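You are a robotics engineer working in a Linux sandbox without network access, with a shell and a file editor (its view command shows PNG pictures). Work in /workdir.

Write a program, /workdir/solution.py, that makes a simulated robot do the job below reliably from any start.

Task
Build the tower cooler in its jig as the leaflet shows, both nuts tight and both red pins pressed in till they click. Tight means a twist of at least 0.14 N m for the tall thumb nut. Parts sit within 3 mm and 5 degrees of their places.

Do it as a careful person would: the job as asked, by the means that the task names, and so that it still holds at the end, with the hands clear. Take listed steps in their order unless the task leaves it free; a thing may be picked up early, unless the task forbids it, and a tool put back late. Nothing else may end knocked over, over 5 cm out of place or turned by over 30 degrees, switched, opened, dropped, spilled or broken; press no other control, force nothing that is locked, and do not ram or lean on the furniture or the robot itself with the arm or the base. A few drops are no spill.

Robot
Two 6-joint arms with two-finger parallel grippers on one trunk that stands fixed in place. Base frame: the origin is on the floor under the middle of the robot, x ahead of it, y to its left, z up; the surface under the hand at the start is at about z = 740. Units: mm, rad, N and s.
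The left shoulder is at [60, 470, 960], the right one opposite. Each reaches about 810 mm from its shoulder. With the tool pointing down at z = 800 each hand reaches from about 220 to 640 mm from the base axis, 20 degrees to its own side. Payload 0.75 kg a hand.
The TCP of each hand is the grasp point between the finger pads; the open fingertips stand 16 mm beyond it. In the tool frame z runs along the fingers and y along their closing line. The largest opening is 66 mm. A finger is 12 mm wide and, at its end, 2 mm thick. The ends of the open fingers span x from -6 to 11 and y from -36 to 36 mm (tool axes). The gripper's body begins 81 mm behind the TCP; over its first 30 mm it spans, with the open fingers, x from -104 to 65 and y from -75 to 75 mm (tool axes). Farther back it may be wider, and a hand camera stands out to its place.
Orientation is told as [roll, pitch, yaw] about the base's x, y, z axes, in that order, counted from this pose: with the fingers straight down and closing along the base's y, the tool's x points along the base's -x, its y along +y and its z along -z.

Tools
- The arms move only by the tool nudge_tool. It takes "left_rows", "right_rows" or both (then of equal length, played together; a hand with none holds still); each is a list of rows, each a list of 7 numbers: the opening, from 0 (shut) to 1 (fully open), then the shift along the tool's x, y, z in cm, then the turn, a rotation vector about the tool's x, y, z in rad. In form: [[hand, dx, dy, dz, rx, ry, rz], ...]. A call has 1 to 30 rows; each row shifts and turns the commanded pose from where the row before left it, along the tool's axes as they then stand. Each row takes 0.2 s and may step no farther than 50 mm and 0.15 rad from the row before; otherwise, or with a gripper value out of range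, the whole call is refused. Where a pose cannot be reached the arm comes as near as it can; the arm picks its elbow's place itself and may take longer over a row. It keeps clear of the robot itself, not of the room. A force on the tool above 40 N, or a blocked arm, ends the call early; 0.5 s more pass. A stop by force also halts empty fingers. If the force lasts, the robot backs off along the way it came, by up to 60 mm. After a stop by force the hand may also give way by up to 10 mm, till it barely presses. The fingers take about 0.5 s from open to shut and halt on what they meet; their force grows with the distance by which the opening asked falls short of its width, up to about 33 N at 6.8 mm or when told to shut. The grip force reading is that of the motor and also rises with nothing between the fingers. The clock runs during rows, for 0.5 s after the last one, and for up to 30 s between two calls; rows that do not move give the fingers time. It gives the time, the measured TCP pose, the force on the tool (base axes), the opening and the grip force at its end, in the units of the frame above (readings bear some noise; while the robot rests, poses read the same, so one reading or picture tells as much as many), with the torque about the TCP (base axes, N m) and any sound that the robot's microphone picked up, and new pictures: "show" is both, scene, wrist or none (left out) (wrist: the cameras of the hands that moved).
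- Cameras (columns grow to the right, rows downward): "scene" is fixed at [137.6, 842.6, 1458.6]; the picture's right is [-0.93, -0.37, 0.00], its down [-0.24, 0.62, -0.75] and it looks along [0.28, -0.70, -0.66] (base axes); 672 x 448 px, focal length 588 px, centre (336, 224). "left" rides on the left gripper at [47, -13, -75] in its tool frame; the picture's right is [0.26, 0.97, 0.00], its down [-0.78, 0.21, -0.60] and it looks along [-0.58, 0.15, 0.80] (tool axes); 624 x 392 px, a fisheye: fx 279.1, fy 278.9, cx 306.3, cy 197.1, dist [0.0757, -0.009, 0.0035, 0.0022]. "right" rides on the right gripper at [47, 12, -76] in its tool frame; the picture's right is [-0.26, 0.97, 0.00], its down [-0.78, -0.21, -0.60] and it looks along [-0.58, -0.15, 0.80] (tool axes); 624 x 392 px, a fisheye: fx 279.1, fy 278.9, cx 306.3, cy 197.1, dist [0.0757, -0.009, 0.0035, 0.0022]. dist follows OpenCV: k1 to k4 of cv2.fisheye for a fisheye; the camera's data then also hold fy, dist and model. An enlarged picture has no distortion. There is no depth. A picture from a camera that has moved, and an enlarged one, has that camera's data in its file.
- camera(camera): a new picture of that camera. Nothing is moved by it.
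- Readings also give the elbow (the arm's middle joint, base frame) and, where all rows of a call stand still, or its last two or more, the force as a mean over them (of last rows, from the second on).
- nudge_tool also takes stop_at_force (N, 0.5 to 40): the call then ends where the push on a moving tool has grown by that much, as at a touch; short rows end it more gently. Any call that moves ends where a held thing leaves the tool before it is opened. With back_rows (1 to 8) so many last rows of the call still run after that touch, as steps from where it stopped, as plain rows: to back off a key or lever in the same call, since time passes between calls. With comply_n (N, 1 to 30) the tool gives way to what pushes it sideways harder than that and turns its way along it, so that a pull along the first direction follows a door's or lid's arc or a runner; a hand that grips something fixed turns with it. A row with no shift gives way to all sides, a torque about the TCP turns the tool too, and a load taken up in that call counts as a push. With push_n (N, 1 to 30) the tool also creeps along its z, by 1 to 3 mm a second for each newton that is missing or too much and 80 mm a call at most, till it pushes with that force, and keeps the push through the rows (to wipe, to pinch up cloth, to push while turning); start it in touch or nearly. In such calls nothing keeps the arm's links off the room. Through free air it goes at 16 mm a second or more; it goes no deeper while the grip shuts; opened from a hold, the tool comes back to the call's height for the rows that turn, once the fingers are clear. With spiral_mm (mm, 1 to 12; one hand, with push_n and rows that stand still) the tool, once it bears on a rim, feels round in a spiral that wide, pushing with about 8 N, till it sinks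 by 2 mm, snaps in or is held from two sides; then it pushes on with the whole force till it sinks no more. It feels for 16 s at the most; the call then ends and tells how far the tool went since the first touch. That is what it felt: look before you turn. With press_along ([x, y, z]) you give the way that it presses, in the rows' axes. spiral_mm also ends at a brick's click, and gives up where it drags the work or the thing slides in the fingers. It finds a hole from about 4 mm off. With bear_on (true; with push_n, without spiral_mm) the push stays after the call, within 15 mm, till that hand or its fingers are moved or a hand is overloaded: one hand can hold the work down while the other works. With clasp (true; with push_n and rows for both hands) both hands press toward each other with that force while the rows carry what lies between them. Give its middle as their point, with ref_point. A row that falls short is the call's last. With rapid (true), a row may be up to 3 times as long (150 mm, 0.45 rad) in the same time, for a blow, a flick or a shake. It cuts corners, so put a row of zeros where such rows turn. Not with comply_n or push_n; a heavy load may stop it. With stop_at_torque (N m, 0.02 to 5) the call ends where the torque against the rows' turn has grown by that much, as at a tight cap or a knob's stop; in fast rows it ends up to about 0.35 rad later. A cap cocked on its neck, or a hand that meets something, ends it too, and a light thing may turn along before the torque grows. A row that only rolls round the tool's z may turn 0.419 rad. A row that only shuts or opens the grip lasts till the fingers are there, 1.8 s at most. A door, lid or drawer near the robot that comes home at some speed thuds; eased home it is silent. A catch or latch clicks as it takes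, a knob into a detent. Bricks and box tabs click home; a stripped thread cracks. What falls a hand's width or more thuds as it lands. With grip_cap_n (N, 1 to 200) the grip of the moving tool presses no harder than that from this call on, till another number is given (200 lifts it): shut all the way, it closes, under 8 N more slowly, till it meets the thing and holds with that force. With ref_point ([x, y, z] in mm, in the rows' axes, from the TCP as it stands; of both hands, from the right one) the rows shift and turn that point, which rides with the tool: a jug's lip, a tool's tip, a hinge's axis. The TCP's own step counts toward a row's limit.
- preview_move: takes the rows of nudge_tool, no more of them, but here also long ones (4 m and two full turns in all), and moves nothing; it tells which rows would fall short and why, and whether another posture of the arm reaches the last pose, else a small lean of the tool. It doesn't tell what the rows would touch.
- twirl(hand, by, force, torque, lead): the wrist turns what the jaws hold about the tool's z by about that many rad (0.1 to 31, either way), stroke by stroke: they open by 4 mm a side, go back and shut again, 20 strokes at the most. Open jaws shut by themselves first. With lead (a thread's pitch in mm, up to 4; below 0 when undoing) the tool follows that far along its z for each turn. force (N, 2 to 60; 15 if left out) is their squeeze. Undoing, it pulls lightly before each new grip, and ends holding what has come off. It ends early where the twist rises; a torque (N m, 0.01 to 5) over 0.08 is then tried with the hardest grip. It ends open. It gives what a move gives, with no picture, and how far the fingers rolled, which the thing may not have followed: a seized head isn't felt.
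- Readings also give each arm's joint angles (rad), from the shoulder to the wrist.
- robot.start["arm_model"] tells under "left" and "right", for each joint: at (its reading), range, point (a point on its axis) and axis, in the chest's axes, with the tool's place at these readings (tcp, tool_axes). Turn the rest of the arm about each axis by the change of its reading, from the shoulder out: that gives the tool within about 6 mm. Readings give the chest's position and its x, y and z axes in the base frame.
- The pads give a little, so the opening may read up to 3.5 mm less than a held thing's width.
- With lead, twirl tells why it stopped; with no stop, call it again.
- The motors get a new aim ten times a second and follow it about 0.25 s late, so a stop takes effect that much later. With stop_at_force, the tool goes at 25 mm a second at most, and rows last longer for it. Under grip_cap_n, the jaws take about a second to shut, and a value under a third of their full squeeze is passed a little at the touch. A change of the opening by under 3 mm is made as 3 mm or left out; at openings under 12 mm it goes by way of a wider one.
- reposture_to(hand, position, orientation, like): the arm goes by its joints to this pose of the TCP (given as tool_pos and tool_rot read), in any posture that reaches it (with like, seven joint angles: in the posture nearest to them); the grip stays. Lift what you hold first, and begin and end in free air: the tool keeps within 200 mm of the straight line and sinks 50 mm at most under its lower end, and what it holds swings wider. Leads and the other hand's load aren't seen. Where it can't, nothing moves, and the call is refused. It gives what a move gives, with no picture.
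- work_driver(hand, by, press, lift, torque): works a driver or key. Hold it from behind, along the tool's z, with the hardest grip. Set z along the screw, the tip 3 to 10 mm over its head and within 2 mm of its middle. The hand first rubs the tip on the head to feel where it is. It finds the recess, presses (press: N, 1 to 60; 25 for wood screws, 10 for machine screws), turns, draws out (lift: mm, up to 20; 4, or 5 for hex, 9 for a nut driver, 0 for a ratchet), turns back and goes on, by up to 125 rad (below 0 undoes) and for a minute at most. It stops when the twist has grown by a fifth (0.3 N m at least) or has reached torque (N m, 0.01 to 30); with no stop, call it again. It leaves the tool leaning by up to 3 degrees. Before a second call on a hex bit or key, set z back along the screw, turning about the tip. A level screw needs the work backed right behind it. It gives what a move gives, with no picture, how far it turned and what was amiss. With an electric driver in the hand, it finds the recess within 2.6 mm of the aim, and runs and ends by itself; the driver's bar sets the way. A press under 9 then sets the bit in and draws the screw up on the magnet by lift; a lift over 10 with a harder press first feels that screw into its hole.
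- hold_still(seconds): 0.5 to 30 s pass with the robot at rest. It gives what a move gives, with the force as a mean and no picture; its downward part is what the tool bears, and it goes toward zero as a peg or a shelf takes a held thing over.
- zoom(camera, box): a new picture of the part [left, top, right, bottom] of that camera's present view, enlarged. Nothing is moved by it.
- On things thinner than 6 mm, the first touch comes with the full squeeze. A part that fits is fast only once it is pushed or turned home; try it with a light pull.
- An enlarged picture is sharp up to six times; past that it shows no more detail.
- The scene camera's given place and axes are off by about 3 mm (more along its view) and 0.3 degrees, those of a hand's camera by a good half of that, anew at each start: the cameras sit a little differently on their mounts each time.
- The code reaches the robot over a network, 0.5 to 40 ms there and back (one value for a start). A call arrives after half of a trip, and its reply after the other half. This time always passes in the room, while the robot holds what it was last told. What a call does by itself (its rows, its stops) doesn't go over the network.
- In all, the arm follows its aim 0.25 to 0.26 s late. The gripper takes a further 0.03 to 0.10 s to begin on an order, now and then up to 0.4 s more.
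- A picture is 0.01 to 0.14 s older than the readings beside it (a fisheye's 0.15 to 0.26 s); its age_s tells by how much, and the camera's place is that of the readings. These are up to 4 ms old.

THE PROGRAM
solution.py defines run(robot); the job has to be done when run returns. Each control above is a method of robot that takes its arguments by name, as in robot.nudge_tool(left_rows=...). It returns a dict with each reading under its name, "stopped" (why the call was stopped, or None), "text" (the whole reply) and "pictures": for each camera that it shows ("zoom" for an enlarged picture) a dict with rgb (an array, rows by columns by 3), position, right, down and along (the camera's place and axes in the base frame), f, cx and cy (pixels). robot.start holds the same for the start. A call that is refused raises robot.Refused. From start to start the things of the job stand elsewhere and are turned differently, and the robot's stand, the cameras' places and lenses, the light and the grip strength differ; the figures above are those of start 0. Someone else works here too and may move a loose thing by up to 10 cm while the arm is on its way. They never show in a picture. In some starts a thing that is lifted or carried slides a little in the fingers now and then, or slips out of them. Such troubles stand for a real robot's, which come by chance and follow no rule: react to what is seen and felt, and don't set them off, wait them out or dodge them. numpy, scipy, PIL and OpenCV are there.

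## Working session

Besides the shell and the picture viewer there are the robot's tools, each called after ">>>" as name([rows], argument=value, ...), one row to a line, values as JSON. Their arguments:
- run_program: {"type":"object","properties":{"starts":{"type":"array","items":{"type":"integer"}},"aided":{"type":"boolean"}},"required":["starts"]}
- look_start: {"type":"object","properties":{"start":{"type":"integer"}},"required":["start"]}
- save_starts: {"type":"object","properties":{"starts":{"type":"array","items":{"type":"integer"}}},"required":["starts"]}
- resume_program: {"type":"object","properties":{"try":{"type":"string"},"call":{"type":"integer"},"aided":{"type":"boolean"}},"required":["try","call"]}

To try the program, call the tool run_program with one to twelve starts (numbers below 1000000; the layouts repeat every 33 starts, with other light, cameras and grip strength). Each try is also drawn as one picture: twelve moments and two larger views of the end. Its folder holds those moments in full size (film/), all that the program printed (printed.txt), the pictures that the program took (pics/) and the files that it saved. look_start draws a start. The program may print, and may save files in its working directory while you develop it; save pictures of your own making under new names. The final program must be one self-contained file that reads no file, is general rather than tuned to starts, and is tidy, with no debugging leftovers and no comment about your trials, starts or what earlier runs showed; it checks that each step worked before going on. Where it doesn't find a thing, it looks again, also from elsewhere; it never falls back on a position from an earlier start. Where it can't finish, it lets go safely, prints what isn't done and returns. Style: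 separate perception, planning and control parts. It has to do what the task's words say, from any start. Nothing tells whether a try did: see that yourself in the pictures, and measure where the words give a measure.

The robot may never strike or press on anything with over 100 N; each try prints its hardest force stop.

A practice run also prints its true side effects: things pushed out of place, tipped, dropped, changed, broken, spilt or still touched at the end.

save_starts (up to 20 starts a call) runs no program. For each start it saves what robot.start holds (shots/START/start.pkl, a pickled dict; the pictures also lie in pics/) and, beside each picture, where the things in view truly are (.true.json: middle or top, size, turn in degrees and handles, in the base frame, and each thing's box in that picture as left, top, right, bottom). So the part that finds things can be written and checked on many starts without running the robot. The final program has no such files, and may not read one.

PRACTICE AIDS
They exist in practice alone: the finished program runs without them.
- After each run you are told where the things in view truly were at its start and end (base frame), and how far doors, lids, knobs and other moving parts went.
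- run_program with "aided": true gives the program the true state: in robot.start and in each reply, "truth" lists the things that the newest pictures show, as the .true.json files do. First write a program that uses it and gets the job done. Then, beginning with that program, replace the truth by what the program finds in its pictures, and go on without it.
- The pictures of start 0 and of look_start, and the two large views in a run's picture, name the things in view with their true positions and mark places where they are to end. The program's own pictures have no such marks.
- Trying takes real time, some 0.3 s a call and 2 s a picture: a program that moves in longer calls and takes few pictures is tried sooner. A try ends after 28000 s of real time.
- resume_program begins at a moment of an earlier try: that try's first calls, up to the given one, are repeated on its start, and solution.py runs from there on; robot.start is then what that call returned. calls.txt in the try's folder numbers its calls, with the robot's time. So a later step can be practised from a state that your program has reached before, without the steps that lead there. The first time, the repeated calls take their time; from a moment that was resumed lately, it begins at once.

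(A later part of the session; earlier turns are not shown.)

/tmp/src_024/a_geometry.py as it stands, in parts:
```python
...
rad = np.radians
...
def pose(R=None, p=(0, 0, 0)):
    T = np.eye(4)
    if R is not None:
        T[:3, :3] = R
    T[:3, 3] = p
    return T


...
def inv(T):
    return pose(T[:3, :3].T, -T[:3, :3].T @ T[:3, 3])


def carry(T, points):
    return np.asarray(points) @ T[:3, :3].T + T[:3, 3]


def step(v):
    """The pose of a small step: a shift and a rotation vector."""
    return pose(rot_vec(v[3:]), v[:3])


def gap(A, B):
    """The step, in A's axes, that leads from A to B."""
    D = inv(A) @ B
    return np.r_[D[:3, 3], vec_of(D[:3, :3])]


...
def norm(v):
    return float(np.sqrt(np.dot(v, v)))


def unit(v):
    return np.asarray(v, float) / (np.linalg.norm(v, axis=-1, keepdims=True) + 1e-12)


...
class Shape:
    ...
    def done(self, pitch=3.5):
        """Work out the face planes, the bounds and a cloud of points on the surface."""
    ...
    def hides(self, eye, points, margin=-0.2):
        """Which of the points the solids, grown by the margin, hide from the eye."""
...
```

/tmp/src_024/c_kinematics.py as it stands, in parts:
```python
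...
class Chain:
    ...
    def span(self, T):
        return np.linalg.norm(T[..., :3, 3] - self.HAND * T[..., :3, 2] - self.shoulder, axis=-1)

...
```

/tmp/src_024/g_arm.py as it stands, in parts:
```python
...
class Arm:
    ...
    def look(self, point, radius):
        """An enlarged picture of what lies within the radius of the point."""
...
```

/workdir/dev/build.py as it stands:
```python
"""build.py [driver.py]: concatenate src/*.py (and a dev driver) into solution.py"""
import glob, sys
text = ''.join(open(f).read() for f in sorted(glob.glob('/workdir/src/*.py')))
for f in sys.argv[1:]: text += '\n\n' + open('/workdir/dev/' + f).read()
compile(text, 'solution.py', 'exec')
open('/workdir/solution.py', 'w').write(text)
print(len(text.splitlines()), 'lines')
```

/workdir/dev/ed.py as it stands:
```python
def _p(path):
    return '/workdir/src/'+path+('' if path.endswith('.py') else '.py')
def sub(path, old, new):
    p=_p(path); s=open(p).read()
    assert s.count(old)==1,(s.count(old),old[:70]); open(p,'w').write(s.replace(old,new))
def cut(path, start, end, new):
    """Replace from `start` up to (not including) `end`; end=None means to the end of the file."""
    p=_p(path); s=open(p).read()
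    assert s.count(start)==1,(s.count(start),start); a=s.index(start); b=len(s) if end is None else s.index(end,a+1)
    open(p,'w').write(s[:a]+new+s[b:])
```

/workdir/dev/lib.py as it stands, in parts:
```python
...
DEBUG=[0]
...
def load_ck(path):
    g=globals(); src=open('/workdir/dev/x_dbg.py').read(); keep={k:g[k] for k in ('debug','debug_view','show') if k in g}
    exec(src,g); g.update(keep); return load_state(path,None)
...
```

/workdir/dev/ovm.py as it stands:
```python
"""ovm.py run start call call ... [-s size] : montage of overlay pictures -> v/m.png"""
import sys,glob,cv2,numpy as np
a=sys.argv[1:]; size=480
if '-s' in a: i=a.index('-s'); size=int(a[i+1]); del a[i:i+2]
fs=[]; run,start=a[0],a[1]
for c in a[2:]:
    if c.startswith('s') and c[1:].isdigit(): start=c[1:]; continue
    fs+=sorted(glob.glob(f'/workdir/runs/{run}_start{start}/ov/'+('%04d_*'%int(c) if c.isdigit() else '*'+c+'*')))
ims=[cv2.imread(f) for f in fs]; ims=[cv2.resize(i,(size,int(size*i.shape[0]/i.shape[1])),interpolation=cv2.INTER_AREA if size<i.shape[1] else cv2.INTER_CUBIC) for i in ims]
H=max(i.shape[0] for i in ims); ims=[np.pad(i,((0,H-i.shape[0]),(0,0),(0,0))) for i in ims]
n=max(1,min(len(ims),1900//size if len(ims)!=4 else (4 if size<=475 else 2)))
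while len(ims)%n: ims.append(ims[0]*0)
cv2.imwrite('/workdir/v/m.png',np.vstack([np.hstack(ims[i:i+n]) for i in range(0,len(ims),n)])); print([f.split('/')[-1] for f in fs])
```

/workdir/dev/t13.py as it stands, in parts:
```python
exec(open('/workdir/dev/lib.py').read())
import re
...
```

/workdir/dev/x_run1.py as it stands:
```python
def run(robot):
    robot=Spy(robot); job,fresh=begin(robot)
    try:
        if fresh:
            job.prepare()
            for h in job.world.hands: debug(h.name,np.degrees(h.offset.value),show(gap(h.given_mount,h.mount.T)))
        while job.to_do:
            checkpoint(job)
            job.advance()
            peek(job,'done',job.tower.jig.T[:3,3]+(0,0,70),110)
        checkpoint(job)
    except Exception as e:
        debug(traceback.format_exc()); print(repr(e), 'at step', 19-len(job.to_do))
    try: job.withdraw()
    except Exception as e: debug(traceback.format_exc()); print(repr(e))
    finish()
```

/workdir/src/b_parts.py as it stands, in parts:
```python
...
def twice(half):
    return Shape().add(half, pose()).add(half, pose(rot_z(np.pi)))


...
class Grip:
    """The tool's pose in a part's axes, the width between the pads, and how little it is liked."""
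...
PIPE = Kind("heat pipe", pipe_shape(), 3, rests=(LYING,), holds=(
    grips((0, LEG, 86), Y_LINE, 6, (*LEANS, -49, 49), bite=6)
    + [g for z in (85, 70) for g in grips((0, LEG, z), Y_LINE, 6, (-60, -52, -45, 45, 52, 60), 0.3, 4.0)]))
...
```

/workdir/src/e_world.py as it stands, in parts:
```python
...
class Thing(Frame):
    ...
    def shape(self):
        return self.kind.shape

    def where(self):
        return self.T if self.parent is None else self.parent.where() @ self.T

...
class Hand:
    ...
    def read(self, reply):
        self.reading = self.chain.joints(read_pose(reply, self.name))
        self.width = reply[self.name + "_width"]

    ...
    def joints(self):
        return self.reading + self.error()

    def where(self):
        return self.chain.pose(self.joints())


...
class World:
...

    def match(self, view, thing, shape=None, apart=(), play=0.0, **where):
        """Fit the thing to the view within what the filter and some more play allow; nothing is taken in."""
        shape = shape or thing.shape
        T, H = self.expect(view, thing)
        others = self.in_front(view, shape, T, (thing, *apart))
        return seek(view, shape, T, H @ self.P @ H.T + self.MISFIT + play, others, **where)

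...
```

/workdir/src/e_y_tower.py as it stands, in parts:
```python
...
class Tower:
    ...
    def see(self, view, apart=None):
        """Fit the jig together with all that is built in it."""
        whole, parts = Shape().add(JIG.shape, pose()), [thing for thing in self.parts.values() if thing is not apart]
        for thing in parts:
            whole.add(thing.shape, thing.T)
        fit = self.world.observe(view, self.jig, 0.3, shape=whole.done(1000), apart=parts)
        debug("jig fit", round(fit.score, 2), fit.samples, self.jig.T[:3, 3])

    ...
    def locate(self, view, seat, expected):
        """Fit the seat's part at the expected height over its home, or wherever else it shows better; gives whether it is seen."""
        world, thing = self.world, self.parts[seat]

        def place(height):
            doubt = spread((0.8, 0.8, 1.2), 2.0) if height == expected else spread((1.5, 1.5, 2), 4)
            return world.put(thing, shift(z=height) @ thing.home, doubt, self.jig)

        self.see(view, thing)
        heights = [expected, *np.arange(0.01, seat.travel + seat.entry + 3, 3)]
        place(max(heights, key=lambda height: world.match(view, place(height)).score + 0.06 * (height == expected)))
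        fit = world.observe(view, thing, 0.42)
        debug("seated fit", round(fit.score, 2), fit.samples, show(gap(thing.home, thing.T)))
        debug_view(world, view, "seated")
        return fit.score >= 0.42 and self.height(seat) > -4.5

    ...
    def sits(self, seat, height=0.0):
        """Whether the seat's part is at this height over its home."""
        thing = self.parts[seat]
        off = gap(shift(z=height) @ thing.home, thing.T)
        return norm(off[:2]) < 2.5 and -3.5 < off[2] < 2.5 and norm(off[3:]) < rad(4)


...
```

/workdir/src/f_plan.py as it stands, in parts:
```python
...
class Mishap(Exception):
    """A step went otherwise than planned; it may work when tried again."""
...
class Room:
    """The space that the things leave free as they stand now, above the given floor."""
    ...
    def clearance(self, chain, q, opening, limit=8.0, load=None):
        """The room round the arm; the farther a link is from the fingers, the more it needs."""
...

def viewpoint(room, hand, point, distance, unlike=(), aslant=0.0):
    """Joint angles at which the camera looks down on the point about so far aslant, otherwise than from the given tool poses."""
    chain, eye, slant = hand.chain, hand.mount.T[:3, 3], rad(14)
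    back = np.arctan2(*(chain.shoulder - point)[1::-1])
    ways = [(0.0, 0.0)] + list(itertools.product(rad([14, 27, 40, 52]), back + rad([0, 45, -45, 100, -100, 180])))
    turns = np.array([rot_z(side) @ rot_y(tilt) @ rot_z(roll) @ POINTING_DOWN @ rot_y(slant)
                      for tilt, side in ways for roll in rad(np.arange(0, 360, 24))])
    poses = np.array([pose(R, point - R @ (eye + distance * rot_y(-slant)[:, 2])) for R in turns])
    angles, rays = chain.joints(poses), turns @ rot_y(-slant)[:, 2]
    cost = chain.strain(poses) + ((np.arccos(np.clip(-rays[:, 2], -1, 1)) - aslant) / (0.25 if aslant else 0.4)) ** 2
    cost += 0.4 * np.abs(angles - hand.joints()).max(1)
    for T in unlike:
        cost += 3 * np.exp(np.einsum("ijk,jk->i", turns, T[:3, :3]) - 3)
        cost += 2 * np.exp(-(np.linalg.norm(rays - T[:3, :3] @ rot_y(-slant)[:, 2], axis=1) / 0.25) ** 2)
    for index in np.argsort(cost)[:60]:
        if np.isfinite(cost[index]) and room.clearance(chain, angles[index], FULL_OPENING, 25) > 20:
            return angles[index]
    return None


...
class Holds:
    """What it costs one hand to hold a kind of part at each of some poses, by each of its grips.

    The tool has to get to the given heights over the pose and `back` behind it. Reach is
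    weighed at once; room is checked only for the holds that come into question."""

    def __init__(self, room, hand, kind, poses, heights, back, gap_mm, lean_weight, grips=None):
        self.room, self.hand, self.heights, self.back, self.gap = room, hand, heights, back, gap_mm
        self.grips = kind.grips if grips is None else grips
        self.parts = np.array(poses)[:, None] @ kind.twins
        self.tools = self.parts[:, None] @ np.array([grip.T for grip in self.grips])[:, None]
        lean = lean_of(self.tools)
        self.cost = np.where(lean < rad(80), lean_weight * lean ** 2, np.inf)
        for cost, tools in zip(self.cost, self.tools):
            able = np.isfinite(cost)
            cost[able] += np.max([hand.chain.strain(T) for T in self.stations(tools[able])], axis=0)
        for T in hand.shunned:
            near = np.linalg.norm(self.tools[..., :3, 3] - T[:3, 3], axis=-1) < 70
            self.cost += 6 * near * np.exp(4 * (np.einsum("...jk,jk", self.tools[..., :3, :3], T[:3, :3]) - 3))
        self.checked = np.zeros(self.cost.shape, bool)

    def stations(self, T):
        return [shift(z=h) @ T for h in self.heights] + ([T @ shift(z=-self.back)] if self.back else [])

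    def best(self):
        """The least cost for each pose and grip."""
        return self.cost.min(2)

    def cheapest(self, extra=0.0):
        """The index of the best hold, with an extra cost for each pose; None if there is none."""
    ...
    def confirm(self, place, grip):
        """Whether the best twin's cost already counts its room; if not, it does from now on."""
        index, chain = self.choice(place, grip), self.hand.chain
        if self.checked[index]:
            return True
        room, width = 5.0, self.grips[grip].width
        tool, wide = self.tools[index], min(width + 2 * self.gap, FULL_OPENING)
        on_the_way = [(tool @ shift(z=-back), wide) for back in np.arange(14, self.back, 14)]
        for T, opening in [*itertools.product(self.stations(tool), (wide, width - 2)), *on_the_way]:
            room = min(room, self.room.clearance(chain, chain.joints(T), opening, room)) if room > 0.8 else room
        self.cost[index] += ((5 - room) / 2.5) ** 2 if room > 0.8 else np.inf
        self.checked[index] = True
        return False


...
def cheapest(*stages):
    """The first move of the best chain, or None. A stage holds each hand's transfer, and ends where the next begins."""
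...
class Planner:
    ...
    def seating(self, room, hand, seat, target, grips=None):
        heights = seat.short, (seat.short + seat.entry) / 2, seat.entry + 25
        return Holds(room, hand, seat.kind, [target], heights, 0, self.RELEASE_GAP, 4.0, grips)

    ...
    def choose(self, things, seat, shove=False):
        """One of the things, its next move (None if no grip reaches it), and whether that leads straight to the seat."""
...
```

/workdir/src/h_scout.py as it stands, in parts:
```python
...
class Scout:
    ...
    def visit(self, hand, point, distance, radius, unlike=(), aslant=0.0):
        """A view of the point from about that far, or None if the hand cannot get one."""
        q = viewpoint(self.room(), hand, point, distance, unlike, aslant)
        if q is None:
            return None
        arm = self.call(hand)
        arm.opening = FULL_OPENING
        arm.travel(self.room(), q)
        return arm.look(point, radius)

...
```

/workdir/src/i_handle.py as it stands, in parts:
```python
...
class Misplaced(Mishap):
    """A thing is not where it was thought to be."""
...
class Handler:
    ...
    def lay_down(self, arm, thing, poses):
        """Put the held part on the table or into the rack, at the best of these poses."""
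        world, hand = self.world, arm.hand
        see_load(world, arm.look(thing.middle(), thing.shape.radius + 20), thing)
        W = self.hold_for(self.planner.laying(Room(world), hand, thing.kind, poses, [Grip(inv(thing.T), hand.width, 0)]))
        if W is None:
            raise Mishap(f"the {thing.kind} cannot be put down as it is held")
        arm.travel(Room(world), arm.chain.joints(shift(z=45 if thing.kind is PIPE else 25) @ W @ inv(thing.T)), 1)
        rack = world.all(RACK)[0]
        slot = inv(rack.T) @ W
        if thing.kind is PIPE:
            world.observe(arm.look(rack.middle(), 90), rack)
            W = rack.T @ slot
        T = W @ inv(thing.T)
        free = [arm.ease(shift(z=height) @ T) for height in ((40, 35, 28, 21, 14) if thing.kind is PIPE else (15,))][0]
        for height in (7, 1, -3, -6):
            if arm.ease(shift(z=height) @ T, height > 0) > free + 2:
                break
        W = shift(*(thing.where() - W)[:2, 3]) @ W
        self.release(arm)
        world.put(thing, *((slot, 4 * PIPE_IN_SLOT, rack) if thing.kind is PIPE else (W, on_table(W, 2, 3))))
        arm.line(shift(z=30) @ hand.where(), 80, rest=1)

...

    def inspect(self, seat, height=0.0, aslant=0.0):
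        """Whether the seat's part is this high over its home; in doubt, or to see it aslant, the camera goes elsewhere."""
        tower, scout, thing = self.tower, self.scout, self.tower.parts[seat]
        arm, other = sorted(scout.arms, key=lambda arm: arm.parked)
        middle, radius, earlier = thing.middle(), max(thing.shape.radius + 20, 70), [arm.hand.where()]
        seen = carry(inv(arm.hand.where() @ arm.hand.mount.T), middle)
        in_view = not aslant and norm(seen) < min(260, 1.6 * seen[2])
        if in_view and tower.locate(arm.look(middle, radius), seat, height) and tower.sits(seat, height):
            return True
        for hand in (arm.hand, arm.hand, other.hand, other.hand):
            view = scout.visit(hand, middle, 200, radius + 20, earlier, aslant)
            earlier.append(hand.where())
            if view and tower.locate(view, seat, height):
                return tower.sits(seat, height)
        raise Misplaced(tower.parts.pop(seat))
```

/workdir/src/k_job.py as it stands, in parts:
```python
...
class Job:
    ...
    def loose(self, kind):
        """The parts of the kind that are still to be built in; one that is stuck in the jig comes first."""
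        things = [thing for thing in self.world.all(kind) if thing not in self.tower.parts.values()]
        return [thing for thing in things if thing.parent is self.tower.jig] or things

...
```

View /workdir/v/m.png

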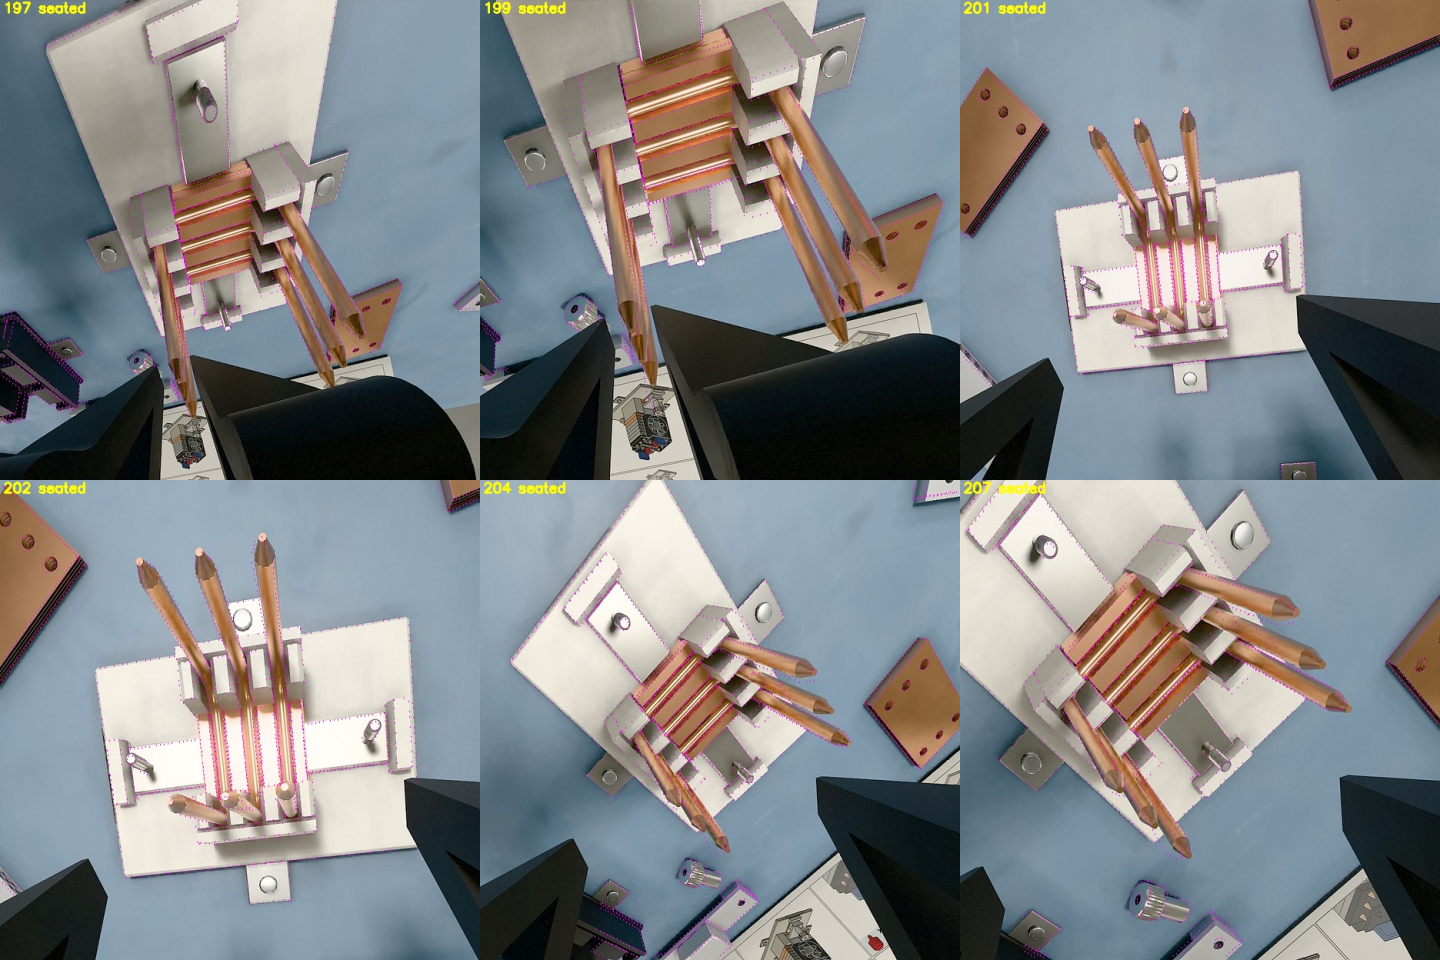

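```bash
cd /workdir/dev; cat > t14.py <<'EOF'
exec(open('/workdir/dev/lib.py').read())
for s,ck in ((18,0),(16,0)):
    job=load_ck(f'/workdir/runs/025_start{s}/ck_{ck:02d}.pkl'); w=job.world; seat=job.to_do[0]
    thing,move,direct=job.planner.choose(job.loose(seat.kind),seat)
    print(s,move.cost,direct,move.grip.T[:3,3],move.grip.width,move.grip.cost)
    room=Room(w,[thing]); hand=move.hand
    for d,wd in ((np.zeros(6),50.6),(np.zeros(6),51.7),(np.array([.4,0,-.3,0,0,0]),51.7),(np.array([-.4,0,.3,0,0,0]),51.7)):
        G=move.grip.T@step(d)
        h=job.planner.seating(room,hand,seat,job.tower.jig.T@seat.T,[Grip(G,wd,0)]); c0=h.cost.copy(); h.cheapest()
        k=c0[0,0].argmin(); T=h.tools[0,0,k]
        print(c0.ravel(),h.cost.ravel(),[[round(room.clearance(hand.chain,hand.chain.joints(U),o,5),1) for o in (wd+6,wd-2)] for U in h.stations(T)],[hand.chain.span(U).round() for U in h.stations(T)])
EOF
python3 t14.py
```

```text
18 8.183342874196915 True [ 0.    3.49 22.21] 50.6 1.3883041597505155
[2.46  inf] [5.25  inf] [[3.9, 0.8], [4.4, 4.4], [5, 5]] [np.float64(582.0), np.float64(582.0), np.float64(584.0)]
[2.46  inf] [5.25  inf] [[4.5, 0.8], [4.4, 4.4], [5, 5]] [np.float64(582.0), np.float64(582.0), np.float64(584.0)]
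[2.4 inf] [inf inf] [[4.2, 0.5], [5, 5], [5, 5]] [np.float64(582.0), np.float64(582.0), np.float64(584.0)]
[2.52  inf] [4.92  inf] [[4.5, 1.1], [4.1, 3.9], [5, 5]] [np.float64(582.0), np.float64(582.0), np.float64(585.0)]
16 9.146956813855287 True [ 0.    3.49 22.21] 50.6 1.3883041597505155
[4.42  inf] [7.22  inf] [[3.9, 0.8], [4.4, 4.4], [5, 5]] [np.float64(590.0), np.float64(590.0), np.float64(592.0)]
[4.42  inf] [7.22  inf] [[4.5, 0.8], [4.5, 4.4], [5, 5]] [np.float64(590.0), np.float64(590.0), np.float64(592.0)]
[4.3 inf] [inf inf] [[4.2, 0.5], [5, 5], [5, 5]] [np.float64(590.0), np.float64(590.0), np.float64(592.0)]
[4.54  inf] [6.94  inf] [[4.5, 1.1], [4.2, 3.9], [5, 5]] [np.float64(590.0), np.float64(590.0), np.float64(592.0)]
```

```bash
cd /workdir/dev; cat > /tmp/e3.py <<'EOF'
from ed import *
sub('f_plan',"    weighed at once; room is checked only for the holds that come into question.\"\"\"","    weighed at once; room is checked only for the holds that come into question.\n    Grips that are given have been taken already, and make do with less room.\"\"\"")
sub('f_plan',"        self.grips = kind.grips if grips is None else grips\n","        self.grips, self.need = (kind.grips, 0.8) if grips is None else (grips, -0.7)\n")
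sub('f_plan',"opening, room)) if room > 0.8 else room","opening, room)) if room > self.need else room")
sub('f_plan',"** 2 if room > 0.8 else np.inf","** 2 if room > self.need else np.inf")
sub('i_handle','''        if W is None:
            raise Mishap(f"the {thing.kind} cannot be seated as it is held")''','''        if W is None:
            hand.shunned += [self.jig.T @ seat.T @ twin @ inv(thing.T) for twin in thing.kind.twins if not thing.kind.round]
            raise Mishap(f"the {thing.kind} cannot be seated as it is held")''')
sub('e_y_tower','''        self.see(view, thing)
        heights = [expected, *np.arange(0.01, seat.travel + seat.entry + 3, 3)]
        place(max(heights, key=lambda height: world.match(view, place(height)).score + 0.06 * (height == expected)))
''','''        def merit(height):
            fit = world.match(view, place(height))
            aside = norm(gap(self.jig.T @ thing.home, view.at @ fit.T)[:2])
            return fit.score * (aside < 6) + (height == expected) * (0.2 if thing.kind is PIPE else 0.06)

        self.see(view, thing)
        place(max([expected, *np.arange(0.01, seat.travel + seat.entry + 3, 3)], key=merit))
''')
cut('i_handle','    def inspect(self, seat, height=0.0, aslant=0.0):',None,'''    def views_of(self, thing, aslant):
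        """Yield views of a thing in the jig: from where the hand is, unless it is to be seen aslant, then from elsewhere."""
        arm, other = sorted(self.scout.arms, key=lambda arm: arm.parked)
        middle, radius, earlier = thing.middle(), max(thing.shape.radius + 20, 70), [arm.hand.where()]
        seen = carry(inv(arm.hand.where() @ arm.hand.mount.T), middle)
        if not aslant and norm(seen) < min(260, 1.6 * seen[2]):
            yield arm.look(middle, radius)
        for hand in (arm.hand, arm.hand, other.hand, other.hand):
            view = self.scout.visit(hand, middle, 200, radius + 20, earlier, aslant or rad(30))
            earlier.append(hand.where())
            if view:
                yield view

    def inspect(self, seat, height=0.0, aslant=0.0):
        """Whether the seat's part is this high over its home; to count as elsewhere, it has to show there twice."""
        tower, thing, sightings = self.tower, self.tower.parts[seat], []
        for view in self.views_of(thing, aslant):
            if tower.locate(view, seat, height):
                if tower.sits(seat, height) or any(norm(gap(T, thing.T)[:3]) < 3 for T in sightings):
                    return tower.sits(seat, height)
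                sightings.append(thing.T)
        if not sightings:
            raise Misplaced(tower.parts.pop(seat))
        thing.T = sightings[-1]
        return False
''')
EOF
PYTHONPATH=. python3 /tmp/e3.py; python3 build.py x_dbg.py x_run1.py; python3 names.py; cat > t15.py <<'EOF'
exec(open('/workdir/dev/lib.py').read())
DEBUG[0]=0
job=load_ck('/workdir/runs/024_start16/ck_06.pkl'); w=job.world; seat=job.to_do[0]
for t in w.things: t.__dict__.setdefault('to_go',0.)
t0=time.process_time()
thing,move,direct=job.planner.choose(job.loose(seat.kind),seat)
print(thing.middle(),move and (move.hand.name,move.cost,move.target),direct,time.process_time()-t0)
EOF
python3 t15.py; for s in 3 5; do ./wr 025 $s | cut -c1-220 | tail -8; grep "nut height\|twists" ../runs/025_start$s/log.txt; done
```

```text
2737 lines
once: ['__getattr__', '__repr__', 'build', 'persistent_id', 'persistent_load', 'reducer_override']
attr? ['append', 'min']
[ 672.86 -337.28  751.01] ('right', 21.249239907139266, array([[  -0.  ,   -0.92,   -0.38,  341.24],
       [   0.  ,   -0.38,    0.92, -160.06],
       [  -1.  ,    0.  ,    0.  ,  751.  ],
       [   0.  ,    0.  ,    0.  ,    1.  ]])) False 28.770570503
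[209 249] CHECKPOINT 5 call 209 cpu 27 wall 372
[236 281] seated fit 0.63 211 [0.1 0.1 6.5 0.3 1.5 0.4]
[236 281] stroke 25.5 580 2 24.0
[237 287] screw left 160.0 0.09631241254836319
6.3:L0.052/20.6 5.98:L0.042/20.6 5.67:L0.038/20.8 5.35:L0.058/20.6 5.03:L-0.015/20.3 4.72:L0.051/20.3 4.4:L0.028/20.5 4.08:L0.016/20.3 3.77:L0.012/20.3 3.45:L0.085/20.3 3.13:L-0.011/20.3 2.82:L-0.018/20.5 2.5:L0.033/20.3
 2.18:L0.026/20.3 1.87:L-0.013/20.5 1.55:L-0.006/20.3 1.23:L0.014/20.3 0.92:L0.097/20.3 0.6:L0.089/20.3! 0.6:0.191/20.3 0.59:0.262/20.3 0.58:0.315/20.3 0.57:0.337/20.6 0.56:0.296/20.6 0.55:0.15/20.3 
[300 419] seated fit 0.74 53 [-0.3 -0.1 0.4 -0.1 -1.2 0.3]
[301 419] CHECKPOINT 6 call 301 cpu 30 wall 598
[296 412] twists 0.54 [0.31 0.34]
[300 419] nut height 0.4418125610246477
[236 286] seated fit 0.68 209 [-0. 0.2 6.9 0.1 1.5 -0.1]
[236 286] stroke 25.5 580 2 24.0
[236 286] screw right 160.0 0.2295085399330935
6.3:L0.021/20.8 5.98:L0.064/20.8 5.67:L0.004/20.8 5.35:L0.003/20.8 5.03:L0.023/20.5 4.72:L0.024/20.5 4.4:L0.023/20.5 4.08:L0.012/20.5 3.77:L0.059/20.5 3.45:L-0.067/20.5! 3.45:0.047/20.8 3.44:0.01/20.8 3.43:0.075/20.8 3.4
2:0.039/20.8 3.41:0.042/20.8 3.4:0.052/20.8 3.39:0.049/20.5 3.38:0.02/20.5 3.37:0.047/20.5 3.36:L0.028/20.5 3.04:L0.047/20.5 2.72:L0.058/20.2 2.41:L0.066/20.2 2.09:L0.043/20.2 1.77:L-0.011/20.2 1.46:L0.013/20.5 1.14:L0.0
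54/20.2 0.82:L0.004/20.2! 0.82:0.16/20.5 0.81:0.249/20.5 0.8:0.291/20.5 0.79:0.254/20.8 0.78:0.194/20.8 0.77:0.182/20.8 
[317 440] seated fit 0.74 154 [ 0.4 1. -0.1 0.8 2.2 0.2]
[318 440] CHECKPOINT 6 call 318 cpu 30 wall 625
[313 434] twists 0.76 [0.29 0.25]
[317 440] nut height -0.0982881032981453
```

```bash
cd /workdir; for f in runs/024_start*/log.txt runs/025_start*/log.txt; do awk '/CHECKPOINT/{c=$4} /seated fit/{if($6<130) print FILENAME, c, $0}' $f; done | cut -c1-120 | head -30; python3 dev/ovm.py 025 3 300 -s 480; cp v/m.png v/m1.png
```

```text
runs/024_start0/log.txt 14 [785 1044] seated fit 0.0 0 [0. 0. 0. 0. 0. 0.]
runs/024_start0/log.txt 17 [918 1205] seated fit 0.85 91 [ 0.2  0.2  3.7 -0.5 -2.4 -0. ]
runs/024_start0/log.txt 17 [933 1227] seated fit 0.85 95 [-0.5  0.1  0.1 -3.8 -0.1 -0.7]
runs/024_start0/log.txt 18 [968 1272] seated fit 0.92 92 [ 0.3  0.6  3.5  0.4 -1.2  0.2]
runs/024_start0/log.txt 18 [981 1291] seated fit 0.79 97 [ 0.2  0.4 -0.4 -2.1  3.2 -0.8]
runs/024_start1/log.txt 17 [886 1103] seated fit 0.89 94 [-0.5 -0.3  1.5  0.5 -1.2  0.1]
runs/024_start1/log.txt 17 [887 1103] seated fit 0.91 93 [ 0.1 -0.2  0.5  0.6 -0.9 -0.2]
runs/024_start1/log.txt 18 [934 1162] seated fit 0.92 94 [-0.3  0.4  1.6  0.6 -1.6 -0.1]
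runs/024_start1/log.txt 18 [946 1174] seated fit 0.83 96 [ 0.   0.  -0.2 -0.4 -2.6  0.7]
runs/024_start10/log.txt 17 [791 1012] seated fit 0.91 97 [ 0.  -0.4  3.6  0.1 -1.8  0.1]
runs/024_start10/log.txt 17 [805 1026] seated fit 0.79 97 [ 0.2 -0.2  0.2  2.5 -3.  -1. ]
runs/024_start10/log.txt 17 [807 1030] seated fit 0.95 59 [ 0.2 -0.1 -0.2  2.4 -2.5 -0.2]
runs/024_start10/log.txt 18 [854 1092] seated fit 0.65 93 [-1.7  0.4 -0.7 -1.2 -0.9  0.1]
runs/024_start10/log.txt 18 [856 1096] seated fit 0.62 70 [-6.8  1.5  1.9  1.9 10.8 -0. ]
runs/024_start10/log.txt 18 [897 1134] seated fit 0.67 103 [-6.2 -2.  -0.2 -1.5  2.7 -0.3]
runs/024_start10/log.txt 18 [899 1138] seated fit 0.57 74 [-6.8  0.1 10.2  3.4 -2.7  3.2]
runs/024_start16/log.txt 17 [970 1518] seated fit 0.58 80 [-1.3 -0.8  0.8 -0.1 -6.1 -0.1]
runs/024_start16/log.txt 17 [972 1523] seated fit 0.51 70 [ 0.4 -0.3  3.2  0.5 -5.5 -0.6]
runs/024_start16/log.txt 17 [990 1541] seated fit 0.61 96 [-2.  -0.8  2.7  1.4  1.5 -0.4]
runs/024_start16/log.txt 17 [1008 1558] seated fit 0.59 97 [-1.1  0.3  2.5  1.5  2.1 -0.1]
runs/024_start16/log.txt 17 [1027 1576] seated fit 0.63 96 [ 0.9  0.6  3.6  0.2  1.7 -0.2]
runs/024_start16/log.txt 17 [1045 1597] seated fit 0.59 99 [ 1.8 -0.2  4.4 -1.3  2.5 -0.1]
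runs/024_start16/log.txt 17 [1063 1614] seated fit 0.55 102 [4.3 2.6 9.6 8.7 0.1 1.8]
runs/024_start16/log.txt 17 [1065 1618] seated fit 0.54 75 [ 5.4  3.   4.6 -0.1  3.8  1.4]
runs/024_start16/log.txt 17 [1098 1652] seated fit 0.59 100 [-1.9 -0.   1.4 -0.4 -0.8  0.6]
runs/024_start16/log.txt 17 [1117 1672] seated fit 0.58 95 [ 0.5  1.7  4.8 -2.9 -1.5 -0.3]
runs/024_start17/log.txt 17 [843 1086] seated fit 0.81 91 [ 0.4  0.3  4.4  1.1 -4.1  0.3]
runs/024_start17/log.txt 17 [845 1092] seated fit 0.81 76 [ 0.6 -0.2  3.6  0.1 -5.  -0.2]
runs/024_start17/log.txt 17 [861 1114] seated fit 0.76 96 [-0.1  0.1  0.2 -0.7  0.9 -0.5]
runs/024_start17/log.txt 18 [911 1181] seated fit 0.81 94 [ 0.5 -0.1  4.  -0.3  0.8 -0.6]
['0300_seated6.jpg']
```

View /workdir/v/m.png

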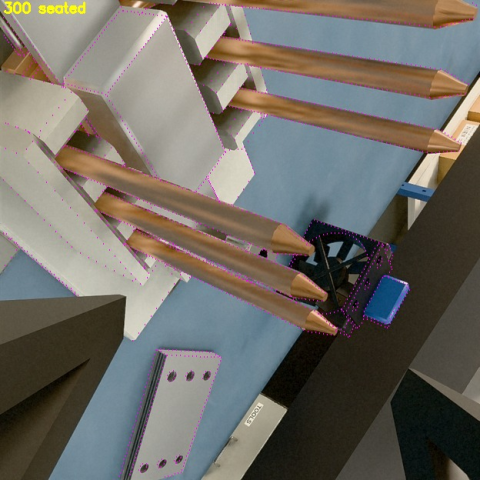

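```bash
cd /workdir/dev; cat > /tmp/e4.py <<'EOF'
from ed import *
sub('f_plan','''def viewpoint(room, hand, point, distance, unlike=(), aslant=0.0):
    """Joint angles at which the camera looks down on the point about so far aslant, otherwise than from the given tool poses."""''',
'''def steepness(way):
    """The cost of looking at something from this way, when a view from straight above is best."""
    return (np.arccos(min(way[2], 1)) / 0.4) ** 2


def viewpoint(room, hand, point, distance, unlike=(), dislike=steepness):
    """Joint angles at which the camera looks at the point from a way that is liked, otherwise than from the given tool poses."""''')
sub('f_plan',"((np.arccos(np.clip(-rays[:, 2], -1, 1)) - aslant) / (0.25 if aslant else 0.4)) ** 2","np.repeat([dislike(-ray) for ray in rays[::15]], 15)")
sub('f_plan',"for roll in rad(np.arange(0, 360, 24))])","for roll in rad(24) * np.arange(15)])")
sub('h_scout',"unlike=(), aslant=0.0):","unlike=(), dislike=steepness):")
sub('h_scout',"distance, unlike, aslant)","distance, unlike, dislike)")
sub('i_handle','''        arm, other = sorted(self.scout.arms, key=lambda arm: arm.parked)
''','''        def dislike(way):
            return ((np.arccos(min(way[2], 1)) - (aslant or rad(30))) / 0.25) ** 2 + 12 * self.world.hidden(thing, middle + 200 * way)

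        arm, other = sorted(self.scout.arms, key=lambda arm: arm.parked)
''')
sub('i_handle',"earlier, aslant or rad(30))","earlier, dislike)")
sub('e_world','''    def match(self, view, thing''','''    def hidden(self, thing, eye):
        """How much of the thing the others hide from the eye."""
        points = carry(thing.where(), thing.shape.cloud[::len(thing.shape.cloud) // 60 + 1])
        backs = [(other.shape, inv(other.where())) for other in self.things if other is not thing]
        return np.any([shape.hides(carry(back, eye), carry(back, points)) for shape, back in backs], axis=0).mean()

    def match(self, view, thing''')
EOF
PYTHONPATH=. python3 /tmp/e4.py; python3 build.py x_dbg.py x_run1.py; python3 names.py; cat > t15.py <<'EOF'
exec(open('/workdir/dev/lib.py').read())
for s,ck in ((2,7),(5,7),(16,7),(17,18)):
  job=load_ck(f'/workdir/runs/024_start{s}/ck_{ck:02d}.pkl'); w=job.world
  for seat in job.done[-2:]:
    thing=job.tower.parts[seat]; m=thing.middle()
    for hand in w.hands:
        t0=time.process_time()
        q=viewpoint(Room(w),hand,m,200,[hand.where()],lambda way:((np.arccos(min(way[2], 1)) - rad(48)) / 0.25) ** 2 + 12 * w.hidden(thing, m + 200 * way))
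        if q is None: print(s,None); continue
        eye=(hand.chain.pose(q)@hand.mount.T)[:3,3]
        print(s,thing.kind,hand.name,np.degrees(np.arccos(unit(eye-m)[2])).round(),w.hidden(thing,eye).round(2),round(time.process_time()-t0,2))
EOF
python3 t15.py
```

```text
2751 lines
once: ['__getattr__', '__repr__', 'build', 'persistent_id', 'persistent_load', 'reducer_override']
attr? ['append', 'min']Traceback (most recent call last):
  File "/workdir/dev/t15.py", line 3, in <module>
    job=load_ck(f'/workdir/runs/024_start{s}/ck_{ck:02d}.pkl'); w=job.world
  File "<string>", line 40, in load_ck
  File "<string>", line 53, in load_state
TypeError: object.__new__(Mishap) is not safe, use Mishap.__new__()
```

```bash
cd /workdir/dev; sed -i 's/((2,7),(5,7),(16,7),(17,18))/((2,8),(5,8),(16,8),(17,19))/' t15.py; sed -i 's/job.done\[-2:\]/[s for s in job.done if s.travel][-2:]/' t15.py; python3 t15.py 2>&1 | tail -20
```

```text
2 thumb nut left 40.0 0.1 0.05
2 thumb nut right 52.0 0.1 0.05
2 thumb nut left 52.0 0.12 0.06
2 thumb nut right 40.0 0.1 0.05
5 thumb nut left 52.0 0.1 0.05
5 thumb nut right 52.0 0.1 0.05
5 thumb nut left 52.0 0.12 0.06
5 thumb nut right 52.0 0.1 0.05
16 thumb nut left 52.0 0.1 0.05
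16 thumb nut right 40.0 0.1 0.05
16 thumb nut left 52.0 0.1 0.06
16 thumb nut right 52.0 0.1 0.05
17 red pin left 52.0 0.12 0.04
17 red pin right 52.0 0.12 0.05
17 red pin left 52.0 0.12 0.05
17 red pin right 52.0 0.12 0.05
```

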